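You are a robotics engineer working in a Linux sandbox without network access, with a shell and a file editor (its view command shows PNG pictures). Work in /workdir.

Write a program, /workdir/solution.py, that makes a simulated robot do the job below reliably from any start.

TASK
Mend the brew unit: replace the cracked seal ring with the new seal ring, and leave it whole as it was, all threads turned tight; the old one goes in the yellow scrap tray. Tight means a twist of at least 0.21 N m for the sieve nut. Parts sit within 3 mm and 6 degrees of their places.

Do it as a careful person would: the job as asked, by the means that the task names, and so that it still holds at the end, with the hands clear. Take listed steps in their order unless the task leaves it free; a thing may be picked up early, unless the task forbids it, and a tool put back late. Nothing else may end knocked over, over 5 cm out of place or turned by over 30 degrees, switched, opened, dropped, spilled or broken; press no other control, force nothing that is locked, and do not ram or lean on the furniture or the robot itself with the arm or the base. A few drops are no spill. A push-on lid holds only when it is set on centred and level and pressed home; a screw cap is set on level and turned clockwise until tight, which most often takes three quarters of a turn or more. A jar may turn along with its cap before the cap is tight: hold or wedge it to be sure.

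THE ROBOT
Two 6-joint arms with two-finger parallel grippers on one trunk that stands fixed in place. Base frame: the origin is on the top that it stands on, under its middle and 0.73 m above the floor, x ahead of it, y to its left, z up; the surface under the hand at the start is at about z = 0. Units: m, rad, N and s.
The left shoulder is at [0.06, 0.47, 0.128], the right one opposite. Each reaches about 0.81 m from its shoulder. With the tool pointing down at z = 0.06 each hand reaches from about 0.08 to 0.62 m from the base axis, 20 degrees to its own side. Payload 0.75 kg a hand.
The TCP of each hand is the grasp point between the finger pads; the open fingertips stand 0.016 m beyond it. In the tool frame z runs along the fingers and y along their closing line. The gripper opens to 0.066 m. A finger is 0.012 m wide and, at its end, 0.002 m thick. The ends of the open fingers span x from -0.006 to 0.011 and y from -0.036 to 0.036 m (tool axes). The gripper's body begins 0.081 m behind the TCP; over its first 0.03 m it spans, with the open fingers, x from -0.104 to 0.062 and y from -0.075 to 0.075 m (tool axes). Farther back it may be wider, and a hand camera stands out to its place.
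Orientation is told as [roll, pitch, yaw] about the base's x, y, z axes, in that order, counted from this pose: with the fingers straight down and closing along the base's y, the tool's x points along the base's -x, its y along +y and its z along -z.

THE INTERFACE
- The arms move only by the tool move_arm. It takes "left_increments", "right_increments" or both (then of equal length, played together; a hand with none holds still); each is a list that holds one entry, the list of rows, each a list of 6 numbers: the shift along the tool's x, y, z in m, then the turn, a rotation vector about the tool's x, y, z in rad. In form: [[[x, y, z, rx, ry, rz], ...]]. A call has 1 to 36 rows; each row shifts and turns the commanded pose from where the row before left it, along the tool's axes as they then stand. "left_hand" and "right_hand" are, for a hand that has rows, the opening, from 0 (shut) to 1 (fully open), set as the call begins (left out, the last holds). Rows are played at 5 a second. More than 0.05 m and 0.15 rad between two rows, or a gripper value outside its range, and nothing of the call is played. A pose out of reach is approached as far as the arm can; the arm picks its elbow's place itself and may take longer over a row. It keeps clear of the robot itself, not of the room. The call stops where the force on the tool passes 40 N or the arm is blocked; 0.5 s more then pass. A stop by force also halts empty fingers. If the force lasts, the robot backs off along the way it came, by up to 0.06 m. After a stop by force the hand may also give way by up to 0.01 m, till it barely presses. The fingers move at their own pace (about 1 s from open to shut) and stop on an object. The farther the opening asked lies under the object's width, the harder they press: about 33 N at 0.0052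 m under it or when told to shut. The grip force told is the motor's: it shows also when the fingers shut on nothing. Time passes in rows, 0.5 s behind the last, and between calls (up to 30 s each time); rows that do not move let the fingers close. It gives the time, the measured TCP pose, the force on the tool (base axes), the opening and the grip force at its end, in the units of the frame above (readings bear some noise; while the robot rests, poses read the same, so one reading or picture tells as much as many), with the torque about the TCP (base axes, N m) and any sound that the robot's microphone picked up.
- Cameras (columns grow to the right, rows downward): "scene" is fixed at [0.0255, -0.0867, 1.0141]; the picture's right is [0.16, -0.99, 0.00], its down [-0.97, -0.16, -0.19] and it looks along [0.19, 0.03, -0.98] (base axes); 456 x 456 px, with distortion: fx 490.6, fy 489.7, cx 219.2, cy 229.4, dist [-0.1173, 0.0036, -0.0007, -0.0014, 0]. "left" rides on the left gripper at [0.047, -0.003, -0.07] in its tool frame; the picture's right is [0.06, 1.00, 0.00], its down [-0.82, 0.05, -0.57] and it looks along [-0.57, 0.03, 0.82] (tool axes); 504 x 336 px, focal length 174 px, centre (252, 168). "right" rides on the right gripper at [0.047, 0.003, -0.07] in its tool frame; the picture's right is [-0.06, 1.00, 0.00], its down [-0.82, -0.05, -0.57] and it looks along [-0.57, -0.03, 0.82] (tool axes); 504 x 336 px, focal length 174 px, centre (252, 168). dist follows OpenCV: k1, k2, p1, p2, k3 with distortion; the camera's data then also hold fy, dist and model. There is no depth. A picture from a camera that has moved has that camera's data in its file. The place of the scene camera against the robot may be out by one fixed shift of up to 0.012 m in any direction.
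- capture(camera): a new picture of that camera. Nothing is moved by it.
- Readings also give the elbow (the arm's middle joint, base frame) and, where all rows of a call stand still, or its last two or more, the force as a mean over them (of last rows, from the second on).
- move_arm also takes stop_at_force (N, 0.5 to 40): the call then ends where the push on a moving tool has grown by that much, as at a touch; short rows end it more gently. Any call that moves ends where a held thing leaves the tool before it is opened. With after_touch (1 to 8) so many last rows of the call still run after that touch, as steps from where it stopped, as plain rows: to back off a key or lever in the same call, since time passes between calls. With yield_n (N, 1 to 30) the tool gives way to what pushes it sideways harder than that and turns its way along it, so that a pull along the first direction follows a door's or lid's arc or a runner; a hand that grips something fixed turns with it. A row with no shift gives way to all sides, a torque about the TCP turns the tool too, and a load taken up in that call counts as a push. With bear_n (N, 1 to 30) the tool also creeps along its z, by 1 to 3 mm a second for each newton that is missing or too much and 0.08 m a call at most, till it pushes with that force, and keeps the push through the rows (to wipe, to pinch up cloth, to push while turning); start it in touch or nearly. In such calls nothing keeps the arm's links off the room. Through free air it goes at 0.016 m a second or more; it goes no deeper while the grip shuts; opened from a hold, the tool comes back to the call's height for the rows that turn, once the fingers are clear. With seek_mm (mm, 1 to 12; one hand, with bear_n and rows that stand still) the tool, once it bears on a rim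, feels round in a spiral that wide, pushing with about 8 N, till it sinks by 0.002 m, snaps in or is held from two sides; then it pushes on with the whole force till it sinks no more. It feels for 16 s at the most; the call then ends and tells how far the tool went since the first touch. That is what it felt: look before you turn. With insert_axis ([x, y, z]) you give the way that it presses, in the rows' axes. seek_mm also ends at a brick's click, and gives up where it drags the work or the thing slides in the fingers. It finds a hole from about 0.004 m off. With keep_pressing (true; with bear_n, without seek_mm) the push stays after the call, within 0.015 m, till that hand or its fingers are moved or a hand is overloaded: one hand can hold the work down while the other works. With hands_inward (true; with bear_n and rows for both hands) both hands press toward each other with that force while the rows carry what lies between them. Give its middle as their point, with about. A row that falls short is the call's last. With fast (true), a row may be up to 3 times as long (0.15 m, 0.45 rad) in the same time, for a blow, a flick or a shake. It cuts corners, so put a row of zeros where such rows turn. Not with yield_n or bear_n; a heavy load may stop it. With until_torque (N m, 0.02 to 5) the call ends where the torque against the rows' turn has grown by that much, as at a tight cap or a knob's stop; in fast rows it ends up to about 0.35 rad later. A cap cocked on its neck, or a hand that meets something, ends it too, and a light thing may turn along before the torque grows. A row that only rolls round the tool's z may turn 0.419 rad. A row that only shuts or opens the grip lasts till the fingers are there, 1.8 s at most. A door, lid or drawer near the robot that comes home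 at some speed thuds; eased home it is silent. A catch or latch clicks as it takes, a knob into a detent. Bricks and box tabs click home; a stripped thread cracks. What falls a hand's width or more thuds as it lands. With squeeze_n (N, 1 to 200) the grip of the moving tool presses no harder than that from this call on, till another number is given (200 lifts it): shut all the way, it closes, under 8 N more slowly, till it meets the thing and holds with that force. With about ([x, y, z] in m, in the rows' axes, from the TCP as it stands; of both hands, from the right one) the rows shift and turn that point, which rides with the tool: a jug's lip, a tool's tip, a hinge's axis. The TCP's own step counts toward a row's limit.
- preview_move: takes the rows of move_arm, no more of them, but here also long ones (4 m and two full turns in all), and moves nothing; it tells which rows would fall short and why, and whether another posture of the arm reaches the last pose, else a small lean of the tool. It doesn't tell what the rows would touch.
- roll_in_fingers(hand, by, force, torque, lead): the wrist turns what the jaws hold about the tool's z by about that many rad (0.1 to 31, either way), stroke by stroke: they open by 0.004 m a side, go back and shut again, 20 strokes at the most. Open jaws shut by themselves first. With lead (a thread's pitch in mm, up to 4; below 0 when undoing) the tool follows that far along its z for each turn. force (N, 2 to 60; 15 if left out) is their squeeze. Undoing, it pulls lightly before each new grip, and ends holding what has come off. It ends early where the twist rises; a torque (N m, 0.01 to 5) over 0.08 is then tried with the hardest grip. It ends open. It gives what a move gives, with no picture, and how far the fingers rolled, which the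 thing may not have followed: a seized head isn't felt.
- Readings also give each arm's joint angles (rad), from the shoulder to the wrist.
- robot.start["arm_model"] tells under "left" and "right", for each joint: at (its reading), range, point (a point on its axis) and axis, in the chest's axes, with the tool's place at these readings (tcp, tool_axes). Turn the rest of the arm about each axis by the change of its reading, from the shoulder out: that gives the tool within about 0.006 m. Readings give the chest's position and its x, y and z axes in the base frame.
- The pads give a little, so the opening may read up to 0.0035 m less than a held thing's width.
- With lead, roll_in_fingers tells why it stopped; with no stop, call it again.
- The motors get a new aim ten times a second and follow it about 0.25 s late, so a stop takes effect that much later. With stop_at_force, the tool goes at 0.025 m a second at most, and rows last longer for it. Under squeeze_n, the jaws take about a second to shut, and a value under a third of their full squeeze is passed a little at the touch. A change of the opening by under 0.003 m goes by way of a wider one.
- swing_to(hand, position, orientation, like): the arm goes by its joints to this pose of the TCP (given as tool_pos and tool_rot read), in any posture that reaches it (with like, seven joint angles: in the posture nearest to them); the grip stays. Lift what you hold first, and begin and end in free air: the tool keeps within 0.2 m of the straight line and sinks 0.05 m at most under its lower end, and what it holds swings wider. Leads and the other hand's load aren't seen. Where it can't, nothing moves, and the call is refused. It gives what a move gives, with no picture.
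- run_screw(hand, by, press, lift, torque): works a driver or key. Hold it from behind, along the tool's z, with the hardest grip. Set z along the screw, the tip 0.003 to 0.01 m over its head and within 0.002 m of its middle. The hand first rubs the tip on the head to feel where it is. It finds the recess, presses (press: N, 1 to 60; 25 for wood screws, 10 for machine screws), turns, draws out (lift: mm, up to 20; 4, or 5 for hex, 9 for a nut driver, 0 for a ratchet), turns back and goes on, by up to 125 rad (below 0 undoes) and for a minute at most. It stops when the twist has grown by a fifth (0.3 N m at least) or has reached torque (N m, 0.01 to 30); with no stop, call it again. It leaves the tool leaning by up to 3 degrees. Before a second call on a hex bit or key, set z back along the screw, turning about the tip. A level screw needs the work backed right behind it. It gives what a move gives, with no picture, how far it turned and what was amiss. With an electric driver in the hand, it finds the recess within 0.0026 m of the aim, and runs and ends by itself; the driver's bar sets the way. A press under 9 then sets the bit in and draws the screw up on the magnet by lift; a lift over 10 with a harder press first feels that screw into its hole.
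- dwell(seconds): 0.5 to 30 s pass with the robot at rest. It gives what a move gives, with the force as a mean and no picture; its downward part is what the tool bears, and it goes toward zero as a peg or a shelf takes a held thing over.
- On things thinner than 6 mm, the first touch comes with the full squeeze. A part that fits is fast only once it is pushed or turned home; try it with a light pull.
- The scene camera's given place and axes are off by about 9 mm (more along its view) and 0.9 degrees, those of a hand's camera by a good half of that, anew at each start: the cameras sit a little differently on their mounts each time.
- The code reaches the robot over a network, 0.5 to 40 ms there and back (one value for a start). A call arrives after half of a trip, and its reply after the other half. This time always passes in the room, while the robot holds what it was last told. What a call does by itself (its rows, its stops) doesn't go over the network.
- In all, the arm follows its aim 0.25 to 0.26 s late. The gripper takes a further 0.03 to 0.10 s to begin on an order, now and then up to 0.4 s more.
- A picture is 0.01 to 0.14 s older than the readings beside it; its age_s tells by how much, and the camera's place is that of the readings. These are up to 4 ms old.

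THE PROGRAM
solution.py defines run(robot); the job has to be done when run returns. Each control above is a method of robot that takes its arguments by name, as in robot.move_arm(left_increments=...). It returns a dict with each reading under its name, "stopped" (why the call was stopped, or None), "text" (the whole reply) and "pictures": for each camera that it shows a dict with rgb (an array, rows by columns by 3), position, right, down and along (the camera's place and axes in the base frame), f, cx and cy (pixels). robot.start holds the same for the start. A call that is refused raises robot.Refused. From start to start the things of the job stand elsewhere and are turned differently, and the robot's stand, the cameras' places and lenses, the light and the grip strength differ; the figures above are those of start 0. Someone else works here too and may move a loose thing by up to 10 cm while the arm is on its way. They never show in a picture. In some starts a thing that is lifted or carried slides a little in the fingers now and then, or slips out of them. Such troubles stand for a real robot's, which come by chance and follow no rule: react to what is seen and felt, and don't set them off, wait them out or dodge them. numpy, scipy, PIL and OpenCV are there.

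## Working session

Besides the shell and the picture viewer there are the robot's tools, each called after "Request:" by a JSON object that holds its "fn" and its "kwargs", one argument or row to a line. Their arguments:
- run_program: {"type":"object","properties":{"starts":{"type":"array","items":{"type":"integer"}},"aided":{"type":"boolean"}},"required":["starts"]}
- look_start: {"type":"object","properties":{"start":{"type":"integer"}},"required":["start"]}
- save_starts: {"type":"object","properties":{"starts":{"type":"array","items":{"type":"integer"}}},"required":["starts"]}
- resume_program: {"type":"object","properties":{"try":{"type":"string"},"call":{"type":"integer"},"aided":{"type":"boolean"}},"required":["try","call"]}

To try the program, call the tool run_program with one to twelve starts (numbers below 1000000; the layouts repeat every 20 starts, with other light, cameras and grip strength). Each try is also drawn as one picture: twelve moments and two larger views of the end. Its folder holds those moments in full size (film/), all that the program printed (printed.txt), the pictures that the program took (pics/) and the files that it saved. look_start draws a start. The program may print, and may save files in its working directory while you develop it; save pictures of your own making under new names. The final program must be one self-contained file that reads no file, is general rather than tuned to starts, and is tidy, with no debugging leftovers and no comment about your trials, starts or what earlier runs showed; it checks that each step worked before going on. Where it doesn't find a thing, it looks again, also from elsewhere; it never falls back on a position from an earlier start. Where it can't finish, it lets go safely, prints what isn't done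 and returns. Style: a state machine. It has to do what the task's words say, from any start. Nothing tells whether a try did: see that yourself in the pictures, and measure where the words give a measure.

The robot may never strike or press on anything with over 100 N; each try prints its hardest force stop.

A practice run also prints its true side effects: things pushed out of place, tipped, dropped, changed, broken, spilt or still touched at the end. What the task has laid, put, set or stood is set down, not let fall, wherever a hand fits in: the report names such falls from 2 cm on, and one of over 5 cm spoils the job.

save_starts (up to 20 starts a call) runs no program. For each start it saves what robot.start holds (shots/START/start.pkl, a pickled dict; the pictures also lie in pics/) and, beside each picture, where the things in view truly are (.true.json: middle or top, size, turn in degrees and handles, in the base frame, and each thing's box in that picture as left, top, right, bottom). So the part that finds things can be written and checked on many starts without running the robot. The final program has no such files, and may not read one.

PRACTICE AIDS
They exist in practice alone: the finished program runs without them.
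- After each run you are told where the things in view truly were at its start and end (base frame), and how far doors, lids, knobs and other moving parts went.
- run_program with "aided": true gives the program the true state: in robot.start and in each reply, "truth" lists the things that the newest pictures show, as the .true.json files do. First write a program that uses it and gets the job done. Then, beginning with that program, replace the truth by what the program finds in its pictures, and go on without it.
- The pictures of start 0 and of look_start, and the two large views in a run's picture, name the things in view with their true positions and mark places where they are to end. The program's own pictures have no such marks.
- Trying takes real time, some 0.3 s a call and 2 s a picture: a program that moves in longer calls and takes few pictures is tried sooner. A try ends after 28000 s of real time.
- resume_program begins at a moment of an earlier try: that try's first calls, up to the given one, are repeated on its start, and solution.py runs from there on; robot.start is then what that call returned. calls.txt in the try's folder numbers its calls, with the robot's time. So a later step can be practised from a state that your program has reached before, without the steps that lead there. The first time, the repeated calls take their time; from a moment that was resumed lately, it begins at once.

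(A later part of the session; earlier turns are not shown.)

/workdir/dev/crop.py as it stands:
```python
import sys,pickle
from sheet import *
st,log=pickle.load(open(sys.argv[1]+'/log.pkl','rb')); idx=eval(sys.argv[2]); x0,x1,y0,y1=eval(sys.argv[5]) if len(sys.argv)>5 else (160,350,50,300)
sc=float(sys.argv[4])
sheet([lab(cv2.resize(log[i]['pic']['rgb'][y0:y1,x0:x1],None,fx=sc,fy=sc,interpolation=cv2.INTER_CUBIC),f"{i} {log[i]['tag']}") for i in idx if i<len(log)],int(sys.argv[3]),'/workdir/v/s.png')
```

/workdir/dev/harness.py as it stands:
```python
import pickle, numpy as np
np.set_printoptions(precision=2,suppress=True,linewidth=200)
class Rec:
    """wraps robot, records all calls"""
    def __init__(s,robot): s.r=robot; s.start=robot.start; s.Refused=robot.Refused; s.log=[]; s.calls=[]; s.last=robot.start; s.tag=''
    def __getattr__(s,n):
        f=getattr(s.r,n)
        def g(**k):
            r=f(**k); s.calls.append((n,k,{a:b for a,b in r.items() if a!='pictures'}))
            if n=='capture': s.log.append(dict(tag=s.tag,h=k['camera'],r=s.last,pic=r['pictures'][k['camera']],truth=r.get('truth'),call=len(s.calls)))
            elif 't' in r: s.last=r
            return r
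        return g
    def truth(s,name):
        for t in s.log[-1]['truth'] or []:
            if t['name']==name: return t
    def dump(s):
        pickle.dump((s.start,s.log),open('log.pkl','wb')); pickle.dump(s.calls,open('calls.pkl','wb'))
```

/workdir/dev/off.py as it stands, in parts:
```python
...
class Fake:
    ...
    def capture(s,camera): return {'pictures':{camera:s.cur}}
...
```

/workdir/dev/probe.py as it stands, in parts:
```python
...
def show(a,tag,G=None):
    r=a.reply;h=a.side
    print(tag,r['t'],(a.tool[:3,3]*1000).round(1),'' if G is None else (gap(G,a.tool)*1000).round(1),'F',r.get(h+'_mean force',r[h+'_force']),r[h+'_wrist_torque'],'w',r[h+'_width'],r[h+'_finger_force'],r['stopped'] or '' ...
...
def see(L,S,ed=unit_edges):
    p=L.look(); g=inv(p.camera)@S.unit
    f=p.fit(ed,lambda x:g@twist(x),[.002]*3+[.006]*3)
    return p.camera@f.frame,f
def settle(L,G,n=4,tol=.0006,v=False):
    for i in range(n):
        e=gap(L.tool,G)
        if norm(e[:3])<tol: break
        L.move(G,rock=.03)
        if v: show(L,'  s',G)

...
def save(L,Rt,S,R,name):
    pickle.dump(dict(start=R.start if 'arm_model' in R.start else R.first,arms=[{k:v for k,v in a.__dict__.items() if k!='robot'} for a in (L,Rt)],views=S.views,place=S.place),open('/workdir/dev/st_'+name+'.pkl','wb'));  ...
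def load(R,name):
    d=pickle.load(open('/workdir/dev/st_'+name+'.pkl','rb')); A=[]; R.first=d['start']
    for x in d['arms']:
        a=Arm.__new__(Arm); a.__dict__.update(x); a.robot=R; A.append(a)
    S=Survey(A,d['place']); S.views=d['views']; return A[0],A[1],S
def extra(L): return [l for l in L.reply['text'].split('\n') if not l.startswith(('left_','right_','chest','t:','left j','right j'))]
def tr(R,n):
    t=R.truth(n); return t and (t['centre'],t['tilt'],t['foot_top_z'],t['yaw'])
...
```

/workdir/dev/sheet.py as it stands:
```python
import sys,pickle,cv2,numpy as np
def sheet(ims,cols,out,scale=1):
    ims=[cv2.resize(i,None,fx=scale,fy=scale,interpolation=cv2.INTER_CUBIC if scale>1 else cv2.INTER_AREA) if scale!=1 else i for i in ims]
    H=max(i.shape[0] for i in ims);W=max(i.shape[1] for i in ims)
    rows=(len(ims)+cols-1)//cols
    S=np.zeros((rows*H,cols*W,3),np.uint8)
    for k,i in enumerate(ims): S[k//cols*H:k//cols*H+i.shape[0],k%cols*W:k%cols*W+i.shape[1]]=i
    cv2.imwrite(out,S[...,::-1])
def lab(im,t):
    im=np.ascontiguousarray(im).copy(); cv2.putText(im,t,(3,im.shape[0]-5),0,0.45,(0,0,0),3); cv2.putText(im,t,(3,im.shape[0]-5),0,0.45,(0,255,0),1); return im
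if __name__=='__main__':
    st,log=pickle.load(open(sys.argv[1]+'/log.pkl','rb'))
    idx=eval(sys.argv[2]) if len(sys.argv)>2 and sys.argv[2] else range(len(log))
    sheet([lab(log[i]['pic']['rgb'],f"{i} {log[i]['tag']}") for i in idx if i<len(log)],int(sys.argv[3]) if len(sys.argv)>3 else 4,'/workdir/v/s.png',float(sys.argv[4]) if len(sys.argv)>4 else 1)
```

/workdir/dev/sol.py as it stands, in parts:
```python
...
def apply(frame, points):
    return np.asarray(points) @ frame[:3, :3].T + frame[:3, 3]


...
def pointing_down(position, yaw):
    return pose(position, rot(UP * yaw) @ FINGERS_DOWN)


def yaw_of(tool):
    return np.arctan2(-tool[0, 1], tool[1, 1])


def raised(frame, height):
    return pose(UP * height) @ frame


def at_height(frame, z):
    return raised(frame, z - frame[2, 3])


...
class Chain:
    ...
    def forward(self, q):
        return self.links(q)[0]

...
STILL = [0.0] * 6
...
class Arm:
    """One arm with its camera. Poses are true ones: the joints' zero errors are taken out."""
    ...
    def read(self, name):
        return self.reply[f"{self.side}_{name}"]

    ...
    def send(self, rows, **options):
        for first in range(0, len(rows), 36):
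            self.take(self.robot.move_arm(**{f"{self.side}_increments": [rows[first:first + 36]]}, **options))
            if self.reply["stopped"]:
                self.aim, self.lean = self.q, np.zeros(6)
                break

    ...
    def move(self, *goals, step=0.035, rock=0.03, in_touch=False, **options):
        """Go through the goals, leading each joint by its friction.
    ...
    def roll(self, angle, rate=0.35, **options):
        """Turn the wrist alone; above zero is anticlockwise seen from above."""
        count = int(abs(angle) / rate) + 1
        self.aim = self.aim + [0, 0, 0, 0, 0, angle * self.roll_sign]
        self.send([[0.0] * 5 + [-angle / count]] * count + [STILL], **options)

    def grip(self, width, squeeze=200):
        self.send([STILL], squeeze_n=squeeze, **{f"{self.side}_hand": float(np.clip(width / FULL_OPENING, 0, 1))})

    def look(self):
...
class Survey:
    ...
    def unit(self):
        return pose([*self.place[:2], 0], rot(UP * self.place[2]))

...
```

```bash
cd /workdir; head -7 runs/018_start0/printed.txt; python3 dev/crop.py runs/018_start0 "range(24)" 8 1.4 "180,330,60,230"
```

```text
  held [ 0.18 -0.06  0.99 -2.04 21.53  0.  ] 0.86
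  held [-0.16 -0.09  0.17  1.92  3.5  -0.  ] 0.91
  unit [ 0.01  0.19  0.29 -3.18 -3.36  0.53] 134
cracked seal ring0.003 367.1 [265.6  96.1 114.3] [ 0.9 -0.2  4.2 -6.7 -7.3  1.2] F [-0.3, 0.8, 11.4] [0.22, 0.13, -0.05] w 0.0528 32.8 
    ([0.264, 0.09, 0.101], 11, [0.091, 0.11], -89.0) []
cracked seal ring0.002 374.1 [265.9  95.6 115.3] [ 2.2 -0.7  5.2 -6.6 -5.2 -1.6] F [1.3, -2.5, 14.9] [0.62, 0.18, -0.03] w 0.0528 33.0 
    ([0.264, 0.089, 0.102], 11, [0.092, 0.111], -89.0) []
```

View /workdir/v/s.png

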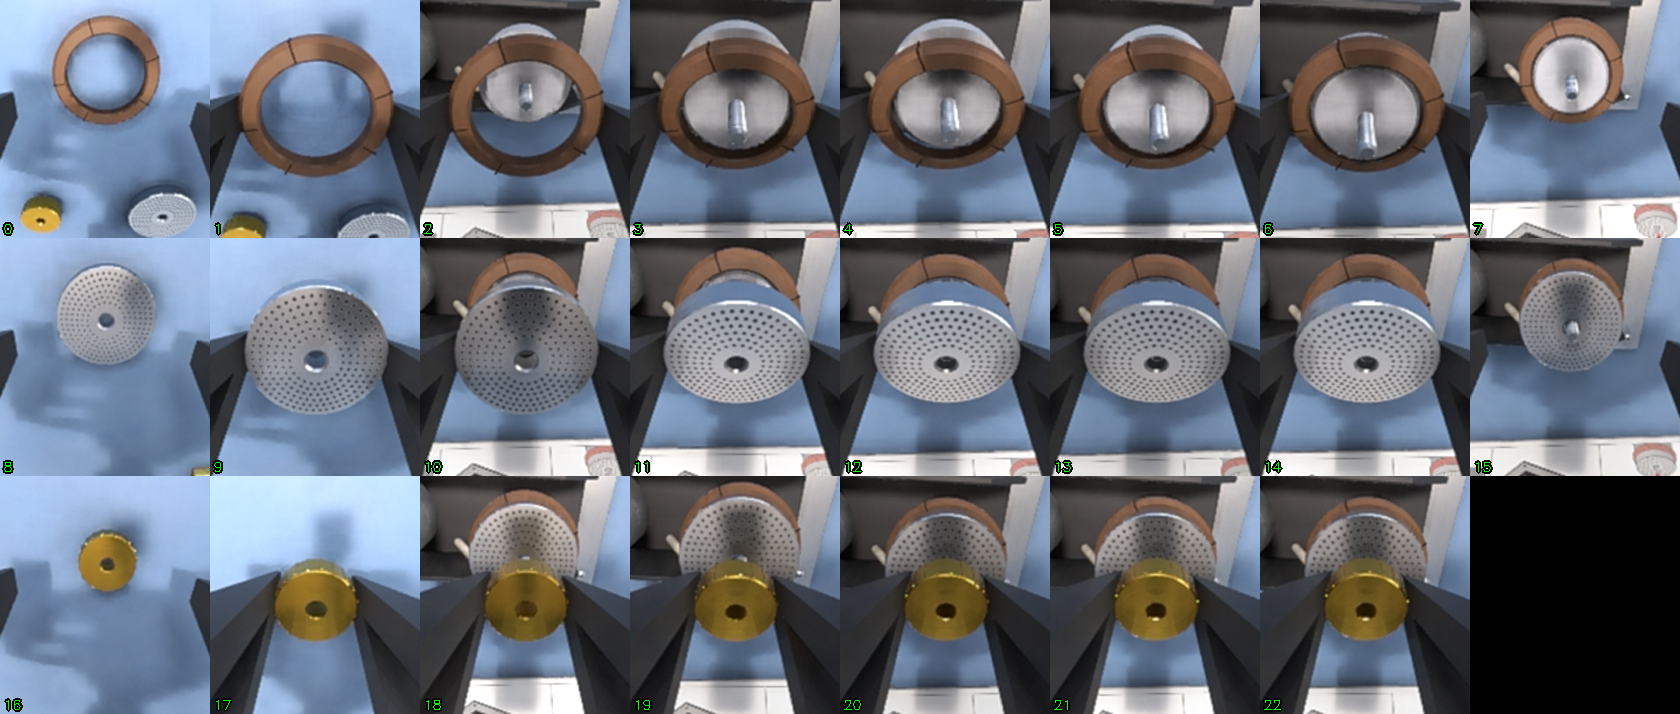

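```bash
cd /workdir; cat > solution.py <<'EOF'
import sys; sys.path.insert(0,'/workdir/dev')
from probe import *
def run(robot):
    R=Rec(robot)
    try:
        L,Rt,S=load(R,'nuton'); n='sieve nut'
        L.move(raised(L.chain.forward(L.aim),.004),in_touch=True); L.grip(.066); L.look(); print(tr(R,n))
        L.move(pointing_down(S.unit[:3,3]+[0,0,.15],0)); U,f=see(L,S); z=.138
        L.move(pointing_down(U[:3,3]+[0,0,.15],1.4)); L.grip(.045)
        for i in range(16):
            G=pointing_down(apply(U,[0,0,z]),1.4); L.move(G,step=.005); L.settle(G,.0007)
            L.grip(0,8); L.move(raised(G,-.0015 if i<2 else -.0005),in_touch=True,rock=0)
            L.roll(-3.4,until_torque=.12); show(L,'turn'); st=L.reply['stopped']; L.look(); print(i,tr(R,n),extra(L))
            L.grip(.045)
            if st: break
            L.roll(3.4); z=max(z-.00055,.1315)
        save(L,Rt,S,R,'snug')
        L.grip(0)
        for i in range(24):
            L.send([[0,0,0,0,0,.02],STILL,STILL]); print(i,round(yaw_of(L.tool),3),L.read('wrist_torque')[2],L.read('width'),extra(L),end=' ')
            if i%3==2: L.look(); print(tr(R,n))
    finally: R.dump()
EOF
```

```text
(no output)
```

Request:
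{"fn": "resume_program", "kwargs": {
  "try": "runs/018_start0",
  "call": 374,
  "aided": true
}}

```text
start 0: the program ran to its end; ended at 711 s after 143 calls; force stops 0; side effects: brew nut is still touched; picture: runs/019_start0/film.png
truly, at the start (base frame, m): new seal ring middle [0.178, -0.146, 0.004], turned 31.0 degrees; shower sieve middle [0.26, 0.09, 0.105], turned -90.0 degrees; sieve nut middle [0.26, 0.09, 0.118], turned -90.0 degrees; cracked seal ring middle [0.26, 0.09, 0.096], turned -90.0 degrees; yellow scrap tray top [0.299, -0.226, 0.004], turned -71.0 degrees; scrap tray middle [0.299, -0.226, 0.013], turned -71.0 degrees; leaflet middle [0.547, 0.077, 0.133], turned -86.0 degrees
truly, at the end (base frame, m): new seal ring middle [0.178, -0.146, 0.004], turned 31.0 degrees; shower sieve middle [0.26, 0.09, 0.105], turned -90.0 degrees; sieve nut middle [0.26, 0.09, 0.118], turned -177.0 degrees; cracked seal ring middle [0.259, 0.09, 0.096], turned -89.0 degrees; yellow scrap tray top [0.299, -0.226, 0.004], turned -71.0 degrees; scrap tray middle [0.299, -0.226, 0.013], turned -71.0 degrees; leaflet middle [0.547, 0.077, 0.133], turned -86.0 degrees
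6, 0.09, 0.123], 0, [0.115, 0.131], 22.0) []
turn 570.0 [259.4  96.4 134.5]  F [-4.3, 6.4, 1.3] [-0.02, -0.06, 0.04] w 0.0278 9.1 
3 ([0.26, 0.09, 0.122], 0, [0.114, 0.13], -170.0) []
turn 582.6 [259.7  96.6 137.2]  F [4.4, -5.4, 7.0] [0.24, 0.22, 0.06] w 0.0266 8.4 
4 ([0.26, 0.09, 0.122], 0, [0.114, 0.13], -5.0) []
turn 594.9 [260.2  97.2 135.6]  F [3.3, -6.1, -0.5] [0.12, 0.24, 0.04] w 0.0269 5.6 
5 ([0.26, 0.09, 0.121], 0, [0.113, 0.129], 167.0) []
turn 611.5 [259.5  96.7 133.8]  F [-2.3, 5.0, 2.7] [-0.06, -0.23, 0.04] w 0.0272 9.2 
6 ([0.26, 0.09, 0.121], 0, [0.113, 0.129], -27.0) []
turn 623.8 [259.1  95.6 134.2]  F [4.7, -9.6, 2.0] [0.23, 0.05, 0.0] w 0.0262 6.0 
7 ([0.26, 0.09, 0.12], 0, [0.112, 0.128], 138.0) []
turn 641.0 [259.7  96.9 134.5]  F [-1.4, 1.2, -0.2] [-0.09, 0.09, 0.04] w 0.0272 8.2 
8 ([0.26, 0.09, 0.12], 0, [0.112, 0.128], -55.0) []
turn 656.2 [259.4  96.1 133.2]  F [-2.8, 3.8, 0.2] [-0.27, -0.19, 0.06] w 0.0272 8.3 
9 ([0.26, 0.09, 0.119], 0, [0.111, 0.127], 111.0) []
turn 667.7 [259.7  96.4 132.3]  F [-0.6, 0.0, -0.8] [0.0, 0.18, 0.1] w 0.0263 6.9 
10 ([0.26, 0.09, 0.118], 0, [0.11, 0.126], -79.0) []
turn 681.8 [255.8  98.2 131.9]  F [-1.2, 1.4, 0.5] [-0.07, 0.08, -0.05] w 0.0267 5.2 stopped in row 7 (left hand): the torque grew by the amount asked; the commanded pose is now the measured one
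11 ([0.26, 0.09, 0.118], 0, [0.11, 0.126], -159.0) ['stopped in row 7 (left hand): the torque grew by the amount asked; the commanded pose is now the measured one']
SAVED snug after call 110
0 -0.549 0.11 0.0261 [] 1 -0.561 0.15 0.0261 [] 2 -0.575 0.25 0.0261 [] ([0.26, 0.09, 0.118], 0, [0.11, 0.126], -160.0)
3 -0.594 0.27 0.0261 [] 4 -0.611 0.24 0.0261 [] 5 -0.636 0.32 0.0261 [] ([0.26, 0.09, 0.118], 0, [0.11, 0.126], -163.0)
6 -0.65 0.29 0.0261 [] 7 -0.669 0.3 0.0261 [] 8 -0.69 0.33 0.0261 [] ([0.26, 0.09, 0.118], 0, [0.11, 0.126], -166.0)
9 -0.705 0.37 0.0261 [] 10 -0.721 0.36 0.0261 [] 11 -0.742 0.39 0.0261 [] ([0.26, 0.09, 0.118], 0, [0.11, 0.126], -168.0)
12 -0.756 0.39 0.0261 [] 13 -0.777 0.41 0.0261 [] 14 -0.793 0.42 0.0261 [] ([0.26, 0.09, 0.118], 0, [0.11, 0.126], -171.0)
15 -0.816 0.48 0.0261 [] 16 -0.828 0.46 0.0261 [] 17 -0.847 0.46 0.0261 [] ([0.26, 0.09, 0.118], 0, [0.11, 0.126], -174.0)
18 -0.859 0.53 0.0261 [] 19 -0.877 0.56 0.0261 [] 20 -0.899 0.57 0.0261 [] ([0.26, 0.09, 0.118], 0, [0.11, 0.126], -176.0)
21 -0.953 0.28 0.0255 [] 22 -0.98 0.26 0.0253 [] 23 -0.995 0.27 0.0255 [] ([0.26, 0.09, 0.118], 0, [0.11, 0.126], -177.0)
```

```bash
cd /workdir; head -20 runs/019_start0/printed.txt
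```

```text
([0.26, 0.09, 0.124], 0, [0.116, 0.132], -145.0)
turn 528.1 [259.9  97.  136.6]  F [0.8, -2.7, 7.4] [0.29, 0.02, 0.04] w 0.0266 7.0 
0 ([0.26, 0.09, 0.124], 0, [0.116, 0.132], 29.0) []
turn 541.8 [260.5  98.4 138.7]  F [2.4, -3.4, 6.6] [0.33, 0.19, 0.0] w 0.0262 6.9 
1 ([0.26, 0.09, 0.123], 0, [0.115, 0.131], -147.0) []
turn 553.2 [259.8  96.7 135.9]  F [-2.8, 5.4, 0.5] [-0.19, 0.0, 0.09] w 0.0271 7.3 
2 ([0.26, 0.09, 0.123], 0, [0.115, 0.131], 22.0) []
turn 570.0 [259.4  96.4 134.5]  F [-4.3, 6.4, 1.3] [-0.02, -0.06, 0.04] w 0.0278 9.1 
3 ([0.26, 0.09, 0.122], 0, [0.114, 0.13], -170.0) []
turn 582.6 [259.7  96.6 137.2]  F [4.4, -5.4, 7.0] [0.24, 0.22, 0.06] w 0.0266 8.4 
4 ([0.26, 0.09, 0.122], 0, [0.114, 0.13], -5.0) []
turn 594.9 [260.2  97.2 135.6]  F [3.3, -6.1, -0.5] [0.12, 0.24, 0.04] w 0.0269 5.6 
5 ([0.26, 0.09, 0.121], 0, [0.113, 0.129], 167.0) []
turn 611.5 [259.5  96.7 133.8]  F [-2.3, 5.0, 2.7] [-0.06, -0.23, 0.04] w 0.0272 9.2 
6 ([0.26, 0.09, 0.121], 0, [0.113, 0.129], -27.0) []
turn 623.8 [259.1  95.6 134.2]  F [4.7, -9.6, 2.0] [0.23, 0.05, 0.0] w 0.0262 6.0 
7 ([0.26, 0.09, 0.12], 0, [0.112, 0.128], 138.0) []
turn 641.0 [259.7  96.9 134.5]  F [-1.4, 1.2, -0.2] [-0.09, 0.09, 0.04] w 0.0272 8.2 
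8 ([0.26, 0.09, 0.12], 0, [0.112, 0.128], -55.0) []
turn 656.2 [259.4  96.1 133.2]  F [-2.8, 3.8, 0.2] [-0.27, -0.19, 0.06] w 0.0272 8.3 
```

```bash
cd /workdir; cat > solution.py <<'EOF'
import sys; sys.path.insert(0,'/workdir/dev')
from probe import *
def run(robot):
    R=Rec(robot)
    try:
        for h,s in (('left',1),('right',-1)):
            A=Arm(R,h); A.move(at_height(A.tool,.32),pointing_down([.27,.43*s,.32],0)); R.capture(camera=h)
        R.capture(camera='scene'); A.grip(0); print(A.read('finger_force'))
    finally: R.dump()
EOF
```

```text
(no output)
```

Request:
{"fn": "run_program", "kwargs": {
  "starts": [0,1,2,3,4,5,6,7,8,9],
  "aided": true
}}

```text
start 0: the program ran to its end; ended at 8 s after 6 calls; force stops 0; side effects: none; picture: runs/020_start0/film.png
truly, at the start (base frame, m): new seal ring middle [0.178, -0.146, 0.004], turned 31.0 degrees; shower sieve middle [0.26, 0.09, 0.105], turned -90.0 degrees; sieve nut middle [0.26, 0.09, 0.118], turned -90.0 degrees; cracked seal ring middle [0.26, 0.09, 0.096], turned -90.0 degrees; yellow scrap tray top [0.299, -0.226, 0.004], turned -71.0 degrees; scrap tray middle [0.299, -0.226, 0.013], turned -71.0 degrees; leaflet middle [0.547, 0.077, 0.133], turned -86.0 degrees
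truly, at the end (base frame, m): new seal ring middle [0.178, -0.146, 0.004], turned 31.0 degrees; shower sieve middle [0.26, 0.09, 0.105], turned -90.0 degrees; sieve nut middle [0.26, 0.09, 0.118], turned -90.0 degrees; cracked seal ring middle [0.26, 0.09, 0.096], turned -90.0 degrees; yellow scrap tray top [0.299, -0.226, 0.004], turned -71.0 degrees; scrap tray middle [0.299, -0.226, 0.013], turned -71.0 degrees; notepad middle [0.52, 0.52, 0.004], turned -83.0 degrees
23.0

start 1: the program ran to its end; ended at 8 s after 6 calls; force stops 0; side effects: none; picture: runs/020_start1/film.png
truly, at the start (base frame, m): new seal ring middle [0.056, -0.171, 0.004], turned -69.0 degrees; shower sieve middle [0.21, 0.14, 0.105], turned -90.0 degrees; sieve nut middle [0.21, 0.14, 0.118], turned -90.0 degrees; cracked seal ring middle [0.21, 0.14, 0.096], turned -90.0 degrees; yellow scrap tray top [0.288, -0.131, 0.004], turned -83.0 degrees; scrap tray middle [0.288, -0.131, 0.013], turned -83.0 degrees; leaflet middle [0.503, 0.071, 0.133], turned -96.0 degrees
truly, at the end (base frame, m): new seal ring middle [0.056, -0.171, 0.004], turned -69.0 degrees; shower sieve middle [0.21, 0.14, 0.105], turned -90.0 degrees; sieve nut middle [0.21, 0.14, 0.118], turned -90.0 degrees; cracked seal ring middle [0.21, 0.14, 0.096], turned -90.0 degrees; yellow scrap tray top [0.288, -0.131, 0.004], turned -83.0 degrees; notepad middle [0.47, 0.57, 0.004], turned -83.0 degrees; scrap tray middle [0.288, -0.131, 0.013], turned -83.0 degrees
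26.0

start 2: the program ran to its end; ended at 8 s after 6 calls; force stops 0; side effects: none; picture: runs/020_start2/film.png
truly, at the start (base frame, m): new seal ring middle [0.211, -0.063, 0.004], turned -75.0 degrees; shower sieve middle [0.31, 0.14, 0.105], turned -90.0 degrees; sieve nut middle [0.31, 0.14, 0.118], turned -90.0 degrees; cracked seal ring middle [0.31, 0.14, 0.096], turned -90.0 degrees; yellow scrap tray top [0.406, -0.112, 0.004], turned -101.0 degrees; scrap tray middle [0.406, -0.112, 0.013], turned -101.0 degrees; leaflet middle [0.614, 0.04, 0.133], turned -82.0 degrees
truly, at the end (base frame, m): new seal ring middle [0.211, -0.063, 0.004], turned -75.0 degrees; shower sieve middle [0.31, 0.14, 0.105], turned -90.0 degrees; sieve nut middle [0.31, 0.14, 0.118], turned -90.0 degrees; cracked seal ring middle [0.31, 0.14, 0.096], turned -90.0 degrees; yellow scrap tray top [0.406, -0.112, 0.004], turned -101.0 degrees
26.1

start 3: the program ran to its end; ended at 8 s after 6 calls; force stops 0; side effects: none; picture: runs/020_start3/film.png
truly, at the start (base frame, m): new seal ring middle [0.16, -0.044, 0.004], turned 23.0 degrees; shower sieve middle [0.31, 0.09, 0.105], turned -90.0 degrees; sieve nut middle [0.31, 0.09, 0.118], turned -90.0 degrees; cracked seal ring middle [0.31, 0.09, 0.096], turned -90.0 degrees; yellow scrap tray top [0.323, -0.271, 0.004], turned -78.0 degrees; scrap tray middle [0.323, -0.271, 0.013], turned -78.0 degrees; leaflet middle [0.611, 0.132, 0.133], turned -96.0 degrees
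truly, at the end (base frame, m): new seal ring middle [0.16, -0.044, 0.004], turned 23.0 degrees; shower sieve middle [0.31, 0.09, 0.105], turned -90.0 degrees; sieve nut middle [0.31, 0.09, 0.118], turned -90.0 degrees; cracked seal ring middle [0.31, 0.09, 0.096], turned -90.0 degrees; yellow scrap tray top [0.323, -0.271, 0.004], turned -78.0 degrees; scrap tray middle [0.323, -0.271, 0.013], turned -78.0 degrees; notepad middle [0.57, 0.52, 0.004], turned -83.0 degrees
23.5

start 4: the program ran to its end; ended at 8 s after 6 calls; force stops 0; side effects: none; picture: runs/020_start4/film.png
truly, at the start (base frame, m): new seal ring middle [0.158, -0.167, 0.004], turned 19.0 degrees; shower sieve middle [0.31, 0.14, 0.105], turned -90.0 degrees; sieve nut middle [0.31, 0.14, 0.118], turned -90.0 degrees; cracked seal ring middle [0.31, 0.14, 0.096], turned -90.0 degrees; yellow scrap tray top [0.379, -0.155, 0.004], turned -69.0 degrees; scrap tray middle [0.379, -0.155, 0.013], turned -69.0 degrees; leaflet middle [0.574, 0.194, 0.133], turned -105.0 degrees
truly, at the end (base frame, m): new seal ring middle [0.158, -0.167, 0.004], turned 19.0 degrees; shower sieve middle [0.31, 0.14, 0.105], turned -90.0 degrees; sieve nut middle [0.31, 0.14, 0.118], turned -90.0 degrees; cracked seal ring middle [0.31, 0.14, 0.096], turned -90.0 degrees; yellow scrap tray top [0.379, -0.155, 0.004], turned -69.0 degrees; scrap tray middle [0.379, -0.155, 0.013], turned -69.0 degrees; leaflet middle [0.574, 0.194, 0.133], turned -105.0 degrees
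26.2

start 5: the program ran to its end; ended at 6 s after 6 calls; force stops 0; side effects: none; picture: runs/020_start5/film.png
truly, at the start (base frame, m): new seal ring middle [0.026, -0.26, 0.004], turned -112.0 degrees; shower sieve middle [0.16, 0.09, 0.105], turned -90.0 degrees; sieve nut middle [0.16, 0.09, 0.118], turned -90.0 degrees; cracked seal ring middle [0.16, 0.09, 0.096], turned -90.0 degrees; yellow scrap tray top [0.211, -0.247, 0.004], turned -87.0 degrees; notepad middle [0.42, 0.52, 0.004], turned -83.0 degrees; scrap tray middle [0.211, -0.247, 0.013], turned -87.0 degrees; leaflet middle [0.35, 0.158, 0.133], turned -86.0 degrees
truly, at the end (base frame, m): new seal ring middle [0.026, -0.26, 0.004], turned -112.0 degrees; shower sieve middle [0.16, 0.09, 0.105], turned -90.0 degrees; sieve nut middle [0.16, 0.09, 0.118], turned -90.0 degrees; cracked seal ring middle [0.16, 0.09, 0.096], turned -90.0 degrees; yellow scrap tray top [0.211, -0.247, 0.004], turned -87.0 degrees; notepad middle [0.42, 0.52, 0.004], turned -83.0 degrees; scrap tray middle [0.211, -0.247, 0.013], turned -87.0 degrees; leaflet middle [0.35, 0.158, 0.133], turned -86.0 degrees
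26.2

start 6: the program crashed; ended at 3 s after 2 calls; force stops 0; side effects: none; picture: runs/020_start6/film.png
truly, at the start (base frame, m): new seal ring middle [0.118, 0.15, 0.004], turned -132.0 degrees; shower sieve middle [0.21, 0.09, 0.105], turned -90.0 degrees; sieve nut middle [0.21, 0.09, 0.118], turned -90.0 degrees; cracked seal ring middle [0.21, 0.09, 0.096], turned -90.0 degrees; yellow scrap tray top [0.097, -0.171, 0.004], turned -53.0 degrees; leaflet middle [0.447, 0.122, 0.133], turned -74.0 degrees; scrap tray middle [0.097, -0.171, 0.013], turned -53.0 degrees; notepad middle [0.47, 0.52, 0.004], turned -83.0 degrees
truly, at the end (base frame, m): new seal ring middle [0.118, 0.15, 0.004], turned -132.0 degrees; shower sieve middle [0.21, 0.09, 0.105], turned -90.0 degrees; sieve nut middle [0.21, 0.09, 0.118], turned -90.0 degrees; cracked seal ring middle [0.21, 0.09, 0.096], turned -90.0 degrees; yellow scrap tray top [0.097, -0.171, 0.004], turned -53.0 degrees; leaflet middle [0.447, 0.122, 0.133], turned -74.0 degrees; scrap tray middle [0.097, -0.171, 0.013], turned -53.0 degrees; notepad middle [0.47, 0.52, 0.004], turned -83.0 degrees
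Traceback (most recent call last):
  File "solution.py", line 7, in run
    A=Arm(R,h); A.move(at_height(A.tool,.32),pointing_down([.27,.43*s,.32],0)); R.capture(camera=h)
                ~~~~~~^^^^^^^^^^^^^^^^^^^^^^^^^^^^^^^^^^^^^^^^^^^^^^^^^^^^^^^^
  File "/workdir/dev/sol.py", line 439, in move
    path = self.plan(goals, step)
  File "/workdir/dev/sol.py", line 426, in plan
    raise Trouble(f"the {self.side} arm does not reach")
sol.Trouble: the right arm does not reach

start 7: the program ran to its end; ended at 6 s after 6 calls; force stops 0; side effects: none; picture: runs/020_start7/film.png
truly, at the start (base frame, m): new seal ring middle [0.138, 0.153, 0.004], turned 7.0 degrees; shower sieve middle [0.26, 0.14, 0.105], turned -90.0 degrees; sieve nut middle [0.26, 0.14, 0.118], turned -90.0 degrees; cracked seal ring middle [0.26, 0.14, 0.096], turned -90.0 degrees; yellow scrap tray top [0.367, -0.182, 0.004], turned -62.0 degrees; leaflet middle [0.46, 0.184, 0.133], turned -96.0 degrees; scrap tray middle [0.367, -0.182, 0.013], turned -62.0 degrees
truly, at the end (base frame, m): new seal ring middle [0.138, 0.153, 0.004], turned 7.0 degrees; shower sieve middle [0.26, 0.14, 0.105], turned -90.0 degrees; sieve nut middle [0.26, 0.14, 0.118], turned -90.0 degrees; cracked seal ring middle [0.26, 0.14, 0.096], turned -90.0 degrees; yellow scrap tray top [0.367, -0.182, 0.004], turned -62.0 degrees; leaflet middle [0.46, 0.184, 0.133], turned -96.0 degrees; scrap tray middle [0.367, -0.182, 0.013], turned -62.0 degrees; notepad middle [0.52, 0.57, 0.004], turned -83.0 degrees
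26.0

start 8: the program ran to its end; ended at 8 s after 6 calls; force stops 0; side effects: none; picture: runs/020_start8/film.png
truly, at the start (base frame, m): new seal ring middle [0.16, -0.091, 0.004], turned -34.0 degrees; shower sieve middle [0.31, 0.14, 0.105], turned -90.0 degrees; sieve nut middle [0.31, 0.14, 0.118], turned -90.0 degrees; cracked seal ring middle [0.31, 0.14, 0.096], turned -90.0 degrees; yellow scrap tray top [0.398, -0.08, 0.004], turned -89.0 degrees; scrap tray middle [0.398, -0.08, 0.013], turned -89.0 degrees; leaflet middle [0.641, 0.208, 0.133], turned -87.0 degrees
truly, at the end (base frame, m): new seal ring middle [0.16, -0.091, 0.004], turned -34.0 degrees; shower sieve middle [0.31, 0.14, 0.105], turned -90.0 degrees; sieve nut middle [0.31, 0.14, 0.118], turned -90.0 degrees; cracked seal ring middle [0.31, 0.14, 0.096], turned -90.0 degrees; yellow scrap tray top [0.398, -0.08, 0.004], turned -89.0 degrees
25.9

start 9: the program crashed; ended at 3 s after 2 calls; force stops 0; side effects: none; picture: runs/020_start9/film.png
truly, at the start (base frame, m): new seal ring middle [0.123, -0.057, 0.004], turned 64.0 degrees; shower sieve middle [0.21, 0.14, 0.105], turned -90.0 degrees; sieve nut middle [0.21, 0.14, 0.118], turned -90.0 degrees; cracked seal ring middle [0.21, 0.14, 0.096], turned -90.0 degrees; yellow scrap tray top [0.324, -0.118, 0.004], turned -5.0 degrees; leaflet middle [0.447, 0.175, 0.133], turned -90.0 degrees; scrap tray middle [0.324, -0.118, 0.013], turned -5.0 degrees; notepad middle [0.47, 0.57, 0.004], turned -83.0 degrees
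truly, at the end (base frame, m): new seal ring middle [0.123, -0.057, 0.004], turned 64.0 degrees; shower sieve middle [0.21, 0.14, 0.105], turned -90.0 degrees; sieve nut middle [0.21, 0.14, 0.118], turned -90.0 degrees; cracked seal ring middle [0.21, 0.14, 0.096], turned -90.0 degrees; yellow scrap tray top [0.324, -0.118, 0.004], turned -5.0 degrees; scrap tray middle [0.324, -0.118, 0.013], turned -5.0 degrees; leaflet middle [0.447, 0.175, 0.133], turned -90.0 degrees; notepad middle [0.47, 0.57, 0.004], turned -83.0 degrees
Traceback (most recent call last):
  File "solution.py", line 7, in run
    A=Arm(R,h); A.move(at_height(A.tool,.32),pointing_down([.27,.43*s,.32],0)); R.capture(camera=h)
                ~~~~~~^^^^^^^^^^^^^^^^^^^^^^^^^^^^^^^^^^^^^^^^^^^^^^^^^^^^^^^^
  File "/workdir/dev/sol.py", line 439, in move
    path = self.plan(goals, step)
  File "/workdir/dev/sol.py", line 426, in plan
    raise Trouble(f"the {self.side} arm does not reach")
sol.Trouble: the right arm does not reach
```

Request:
{"fn": "run_program", "kwargs": {
  "starts": [10,11,12,13,14,15,16,17,18,19],
  "aided": true
}}

```text
start 10: the program crashed; ended at 0 s after 0 calls; force stops 0; side effects: none; picture: runs/021_start10/film.png
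truly, at the start (base frame, m): new seal ring middle [0.141, -0.158, 0.004], turned 25.0 degrees; shower sieve middle [0.21, 0.09, 0.105], turned -90.0 degrees; sieve nut middle [0.21, 0.09, 0.118], turned -90.0 degrees; cracked seal ring middle [0.21, 0.09, 0.096], turned -90.0 degrees; yellow scrap tray top [0.268, -0.225, 0.004], turned -109.0 degrees; leaflet middle [0.46, 0.01, 0.133], turned -88.0 degrees; scrap tray middle [0.268, -0.225, 0.013], turned -109.0 degrees
truly, at the end (base frame, m): new seal ring middle [0.141, -0.158, 0.004], turned 25.0 degrees; shower sieve middle [0.21, 0.09, 0.105], turned -90.0 degrees; sieve nut middle [0.21, 0.09, 0.118], turned -90.0 degrees; cracked seal ring middle [0.21, 0.09, 0.096], turned -90.0 degrees; yellow scrap tray top [0.268, -0.225, 0.004], turned -109.0 degrees; leaflet middle [0.46, 0.01, 0.133], turned -88.0 degrees; scrap tray middle [0.268, -0.225, 0.013], turned -109.0 degrees
Traceback (most recent call last):
  File "solution.py", line 7, in run
    A=Arm(R,h); A.move(at_height(A.tool,.32),pointing_down([.27,.43*s,.32],0)); R.capture(camera=h)
                ~~~~~~^^^^^^^^^^^^^^^^^^^^^^^^^^^^^^^^^^^^^^^^^^^^^^^^^^^^^^^^
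  File "/workdir/dev/sol.py", line 439, in move
    path = self.plan(goals, step)
  File "/workdir/dev/sol.py", line 426, in plan
    raise Trouble(f"the {self.side} arm does not reach")
sol.Trouble: the left arm does not reach

start 11: the program ran to its end; ended at 8 s after 6 calls; force stops 0; side effects: none; picture: runs/021_start11/film.png
truly, at the start (base frame, m): new seal ring middle [0.218, -0.059, 0.004], turned -147.0 degrees; shower sieve middle [0.31, 0.14, 0.105], turned -90.0 degrees; sieve nut middle [0.31, 0.14, 0.118], turned -90.0 degrees; cracked seal ring middle [0.31, 0.14, 0.096], turned -90.0 degrees; yellow scrap tray top [0.418, -0.158, 0.004], turned -93.0 degrees; scrap tray middle [0.418, -0.158, 0.013], turned -93.0 degrees; leaflet middle [0.562, 0.146, 0.133], turned -86.0 degrees
truly, at the end (base frame, m): new seal ring middle [0.218, -0.059, 0.004], turned -147.0 degrees; shower sieve middle [0.31, 0.14, 0.105], turned -90.0 degrees; sieve nut middle [0.31, 0.14, 0.118], turned -90.0 degrees; cracked seal ring middle [0.31, 0.14, 0.096], turned -90.0 degrees; yellow scrap tray top [0.418, -0.158, 0.004], turned -93.0 degrees; scrap tray middle [0.418, -0.158, 0.013], turned -93.0 degrees
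25.7

start 12: the program crashed; ended at 2 s after 2 calls; force stops 0; side effects: none; picture: runs/021_start12/film.png
truly, at the start (base frame, m): new seal ring middle [0.194, 0.011, 0.004], turned -10.0 degrees; shower sieve middle [0.31, 0.14, 0.105], turned -90.0 degrees; sieve nut middle [0.31, 0.14, 0.118], turned -90.0 degrees; cracked seal ring middle [0.31, 0.14, 0.096], turned -90.0 degrees; yellow scrap tray top [0.319, -0.083, 0.004], turned -93.0 degrees; scrap tray middle [0.319, -0.083, 0.013], turned -93.0 degrees; leaflet middle [0.597, 0.141, 0.133], turned -85.0 degrees
truly, at the end (base frame, m): new seal ring middle [0.194, 0.011, 0.004], turned -10.0 degrees; shower sieve middle [0.31, 0.14, 0.105], turned -90.0 degrees; sieve nut middle [0.31, 0.14, 0.118], turned -90.0 degrees; cracked seal ring middle [0.31, 0.14, 0.096], turned -90.0 degrees; yellow scrap tray top [0.319, -0.083, 0.004], turned -93.0 degrees; scrap tray middle [0.319, -0.083, 0.013], turned -93.0 degrees; leaflet middle [0.597, 0.141, 0.133], turned -85.0 degrees
Traceback (most recent call last):
  File "solution.py", line 7, in run
    A=Arm(R,h); A.move(at_height(A.tool,.32),pointing_down([.27,.43*s,.32],0)); R.capture(camera=h)
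                ~~~~~~^^^^^^^^^^^^^^^^^^^^^^^^^^^^^^^^^^^^^^^^^^^^^^^^^^^^^^^^
  File "/workdir/dev/sol.py", line 439, in move
    path = self.plan(goals, step)
  File "/workdir/dev/sol.py", line 426, in plan
    raise Trouble(f"the {self.side} arm does not reach")
sol.Trouble: the right arm does not reach

start 13: the program ran to its end; ended at 6 s after 6 calls; force stops 0; side effects: none; picture: runs/021_start13/film.png
truly, at the start (base frame, m): new seal ring middle [0.047, -0.145, 0.004], turned -160.0 degrees; shower sieve middle [0.21, 0.04, 0.105], turned -90.0 degrees; sieve nut middle [0.21, 0.04, 0.118], turned -90.0 degrees; cracked seal ring middle [0.21, 0.04, 0.096], turned -90.0 degrees; yellow scrap tray top [0.254, -0.231, 0.004], turned -97.0 degrees; notepad middle [0.47, 0.47, 0.004], turned -83.0 degrees; scrap tray middle [0.254, -0.231, 0.013], turned -97.0 degrees; leaflet middle [0.463, -0.091, 0.133], turned -92.0 degrees
truly, at the end (base frame, m): new seal ring middle [0.047, -0.145, 0.004], turned -160.0 degrees; shower sieve middle [0.21, 0.04, 0.105], turned -90.0 degrees; sieve nut middle [0.21, 0.04, 0.118], turned -90.0 degrees; cracked seal ring middle [0.21, 0.04, 0.096], turned -90.0 degrees; yellow scrap tray top [0.254, -0.231, 0.004], turned -97.0 degrees; scrap tray middle [0.254, -0.231, 0.013], turned -97.0 degrees; notepad middle [0.47, 0.47, 0.004], turned -83.0 degrees
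26.1

start 14: the program crashed; ended at 3 s after 2 calls; force stops 0; side effects: none; picture: runs/021_start14/film.png
truly, at the start (base frame, m): new seal ring middle [0.128, -0.017, 0.004], turned 4.0 degrees; shower sieve middle [0.31, 0.14, 0.105], turned -90.0 degrees; sieve nut middle [0.31, 0.14, 0.118], turned -90.0 degrees; cracked seal ring middle [0.31, 0.14, 0.096], turned -90.0 degrees; yellow scrap tray top [0.377, -0.127, 0.004], turned -101.0 degrees; scrap tray middle [0.377, -0.127, 0.013], turned -101.0 degrees; leaflet middle [0.619, 0.135, 0.133], turned -97.0 degrees
truly, at the end (base frame, m): new seal ring middle [0.128, -0.017, 0.004], turned 4.0 degrees; shower sieve middle [0.31, 0.14, 0.105], turned -90.0 degrees; sieve nut middle [0.31, 0.14, 0.118], turned -90.0 degrees; cracked seal ring middle [0.31, 0.14, 0.096], turned -90.0 degrees; yellow scrap tray top [0.377, -0.127, 0.004], turned -101.0 degrees; scrap tray middle [0.377, -0.127, 0.013], turned -101.0 degrees; leaflet middle [0.619, 0.135, 0.133], turned -97.0 degrees
Traceback (most recent call last):
  File "solution.py", line 7, in run
    A=Arm(R,h); A.move(at_height(A.tool,.32),pointing_down([.27,.43*s,.32],0)); R.capture(camera=h)
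                ~~~~~~^^^^^^^^^^^^^^^^^^^^^^^^^^^^^^^^^^^^^^^^^^^^^^^^^^^^^^^^
  File "/workdir/dev/sol.py", line 439, in move
    path = self.plan(goals, step)
  File "/workdir/dev/sol.py", line 426, in plan
    raise Trouble(f"the {self.side} arm does not reach")
sol.Trouble: the right arm does not reach

start 15: the program crashed; ended at 3 s after 2 calls; force stops 0; side effects: none; picture: runs/021_start15/film.png
truly, at the start (base frame, m): new seal ring middle [0.124, -0.066, 0.004], turned 78.0 degrees; shower sieve middle [0.26, 0.14, 0.105], turned -90.0 degrees; sieve nut middle [0.26, 0.14, 0.118], turned -90.0 degrees; cracked seal ring middle [0.26, 0.14, 0.096], turned -90.0 degrees; yellow scrap tray top [0.225, -0.216, 0.004], turned -122.0 degrees; leaflet middle [0.517, 0.099, 0.133], turned -92.0 degrees; scrap tray middle [0.225, -0.216, 0.013], turned -122.0 degrees
truly, at the end (base frame, m): new seal ring middle [0.124, -0.066, 0.004], turned 78.0 degrees; shower sieve middle [0.26, 0.14, 0.105], turned -90.0 degrees; sieve nut middle [0.26, 0.14, 0.118], turned -90.0 degrees; cracked seal ring middle [0.26, 0.14, 0.096], turned -90.0 degrees; yellow scrap tray top [0.225, -0.216, 0.004], turned -122.0 degrees; scrap tray middle [0.225, -0.216, 0.013], turned -122.0 degrees; leaflet middle [0.517, 0.099, 0.133], turned -92.0 degrees; notepad middle [0.52, 0.57, 0.004], turned -83.0 degrees
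Traceback (most recent call last):
  File "solution.py", line 7, in run
    A=Arm(R,h); A.move(at_height(A.tool,.32),pointing_down([.27,.43*s,.32],0)); R.capture(camera=h)
                ~~~~~~^^^^^^^^^^^^^^^^^^^^^^^^^^^^^^^^^^^^^^^^^^^^^^^^^^^^^^^^
  File "/workdir/dev/sol.py", line 439, in move
    path = self.plan(goals, step)
  File "/workdir/dev/sol.py", line 426, in plan
    raise Trouble(f"the {self.side} arm does not reach")
sol.Trouble: the right arm does not reach

start 16: the program ran to its end; ended at 8 s after 6 calls; force stops 0; side effects: none; picture: runs/021_start16/film.png
truly, at the start (base frame, m): new seal ring middle [0.179, -0.128, 0.004], turned 125.0 degrees; shower sieve middle [0.26, 0.14, 0.105], turned -90.0 degrees; sieve nut middle [0.26, 0.14, 0.118], turned -90.0 degrees; cracked seal ring middle [0.26, 0.14, 0.096], turned -90.0 degrees; yellow scrap tray top [0.347, -0.2, 0.004], turned -71.0 degrees; leaflet middle [0.532, 0.147, 0.133], turned -81.0 degrees; scrap tray middle [0.347, -0.2, 0.013], turned -71.0 degrees
truly, at the end (base frame, m): new seal ring middle [0.179, -0.128, 0.004], turned 125.0 degrees; shower sieve middle [0.26, 0.14, 0.105], turned -90.0 degrees; sieve nut middle [0.26, 0.14, 0.118], turned -90.0 degrees; cracked seal ring middle [0.26, 0.14, 0.096], turned -90.0 degrees; yellow scrap tray top [0.347, -0.2, 0.004], turned -71.0 degrees; scrap tray middle [0.347, -0.2, 0.013], turned -71.0 degrees; notepad middle [0.52, 0.57, 0.004], turned -83.0 degrees; leaflet middle [0.532, 0.147, 0.133], turned -81.0 degrees
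26.2

start 17: the program ran to its end; ended at 8 s after 6 calls; force stops 0; side effects: none; picture: runs/021_start17/film.png
truly, at the start (base frame, m): new seal ring middle [0.163, -0.195, 0.004], turned -9.0 degrees; shower sieve middle [0.26, 0.14, 0.105], turned -90.0 degrees; sieve nut middle [0.26, 0.14, 0.118], turned -90.0 degrees; cracked seal ring middle [0.26, 0.14, 0.096], turned -90.0 degrees; yellow scrap tray top [0.314, -0.144, 0.004], turned -126.0 degrees; scrap tray middle [0.314, -0.144, 0.013], turned -126.0 degrees; leaflet middle [0.554, 0.033, 0.133], turned -83.0 degrees
truly, at the end (base frame, m): new seal ring middle [0.163, -0.195, 0.004], turned -9.0 degrees; shower sieve middle [0.26, 0.14, 0.105], turned -90.0 degrees; sieve nut middle [0.26, 0.14, 0.118], turned -90.0 degrees; cracked seal ring middle [0.26, 0.14, 0.096], turned -90.0 degrees; yellow scrap tray top [0.314, -0.144, 0.004], turned -126.0 degrees; notepad middle [0.52, 0.57, 0.004], turned -83.0 degrees; scrap tray middle [0.314, -0.144, 0.013], turned -126.0 degrees
25.4

start 18: the program ran to its end; ended at 8 s after 6 calls; force stops 0; side effects: none; picture: runs/021_start18/film.png
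truly, at the start (base frame, m): new seal ring middle [0.244, -0.11, 0.004], turned -13.0 degrees; shower sieve middle [0.31, 0.14, 0.105], turned -90.0 degrees; sieve nut middle [0.31, 0.14, 0.118], turned -90.0 degrees; cracked seal ring middle [0.31, 0.14, 0.096], turned -90.0 degrees; yellow scrap tray top [0.385, -0.185, 0.004], turned -70.0 degrees; leaflet middle [0.542, 0.164, 0.133], turned -73.0 degrees; scrap tray middle [0.385, -0.185, 0.013], turned -70.0 degrees
truly, at the end (base frame, m): new seal ring middle [0.244, -0.11, 0.004], turned -13.0 degrees; shower sieve middle [0.31, 0.14, 0.105], turned -90.0 degrees; sieve nut middle [0.31, 0.14, 0.118], turned -90.0 degrees; cracked seal ring middle [0.31, 0.14, 0.096], turned -90.0 degrees; yellow scrap tray top [0.385, -0.185, 0.004], turned -70.0 degrees; scrap tray middle [0.385, -0.185, 0.013], turned -70.0 degrees; leaflet middle [0.542, 0.164, 0.133], turned -73.0 degrees
24.3

start 19: the program crashed; ended at 0 s after 0 calls; force stops 0; side effects: none; picture: runs/021_start19/film.png
truly, at the start (base frame, m): new seal ring middle [0.036, -0.111, 0.004], turned -168.0 degrees; shower sieve middle [0.21, 0.04, 0.105], turned -90.0 degrees; sieve nut middle [0.21, 0.04, 0.118], turned -90.0 degrees; cracked seal ring middle [0.21, 0.04, 0.096], turned -90.0 degrees; yellow scrap tray top [0.324, -0.221, 0.004], turned -74.0 degrees; scrap tray middle [0.324, -0.221, 0.013], turned -74.0 degrees; leaflet middle [0.524, 0.022, 0.133], turned -87.0 degrees
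truly, at the end (base frame, m): new seal ring middle [0.036, -0.111, 0.004], turned -168.0 degrees; shower sieve middle [0.21, 0.04, 0.105], turned -90.0 degrees; sieve nut middle [0.21, 0.04, 0.118], turned -90.0 degrees; cracked seal ring middle [0.21, 0.04, 0.096], turned -90.0 degrees; yellow scrap tray top [0.324, -0.221, 0.004], turned -74.0 degrees; scrap tray middle [0.324, -0.221, 0.013], turned -74.0 degrees; leaflet middle [0.524, 0.022, 0.133], turned -87.0 degrees
Traceback (most recent call last):
  File "solution.py", line 7, in run
    A=Arm(R,h); A.move(at_height(A.tool,.32),pointing_down([.27,.43*s,.32],0)); R.capture(camera=h)
                ~~~~~~^^^^^^^^^^^^^^^^^^^^^^^^^^^^^^^^^^^^^^^^^^^^^^^^^^^^^^^^
  File "/workdir/dev/sol.py", line 439, in move
    path = self.plan(goals, step)
  File "/workdir/dev/sol.py", line 426, in plan
    raise Trouble(f"the {self.side} arm does not reach")
sol.Trouble: the left arm does not reach
```

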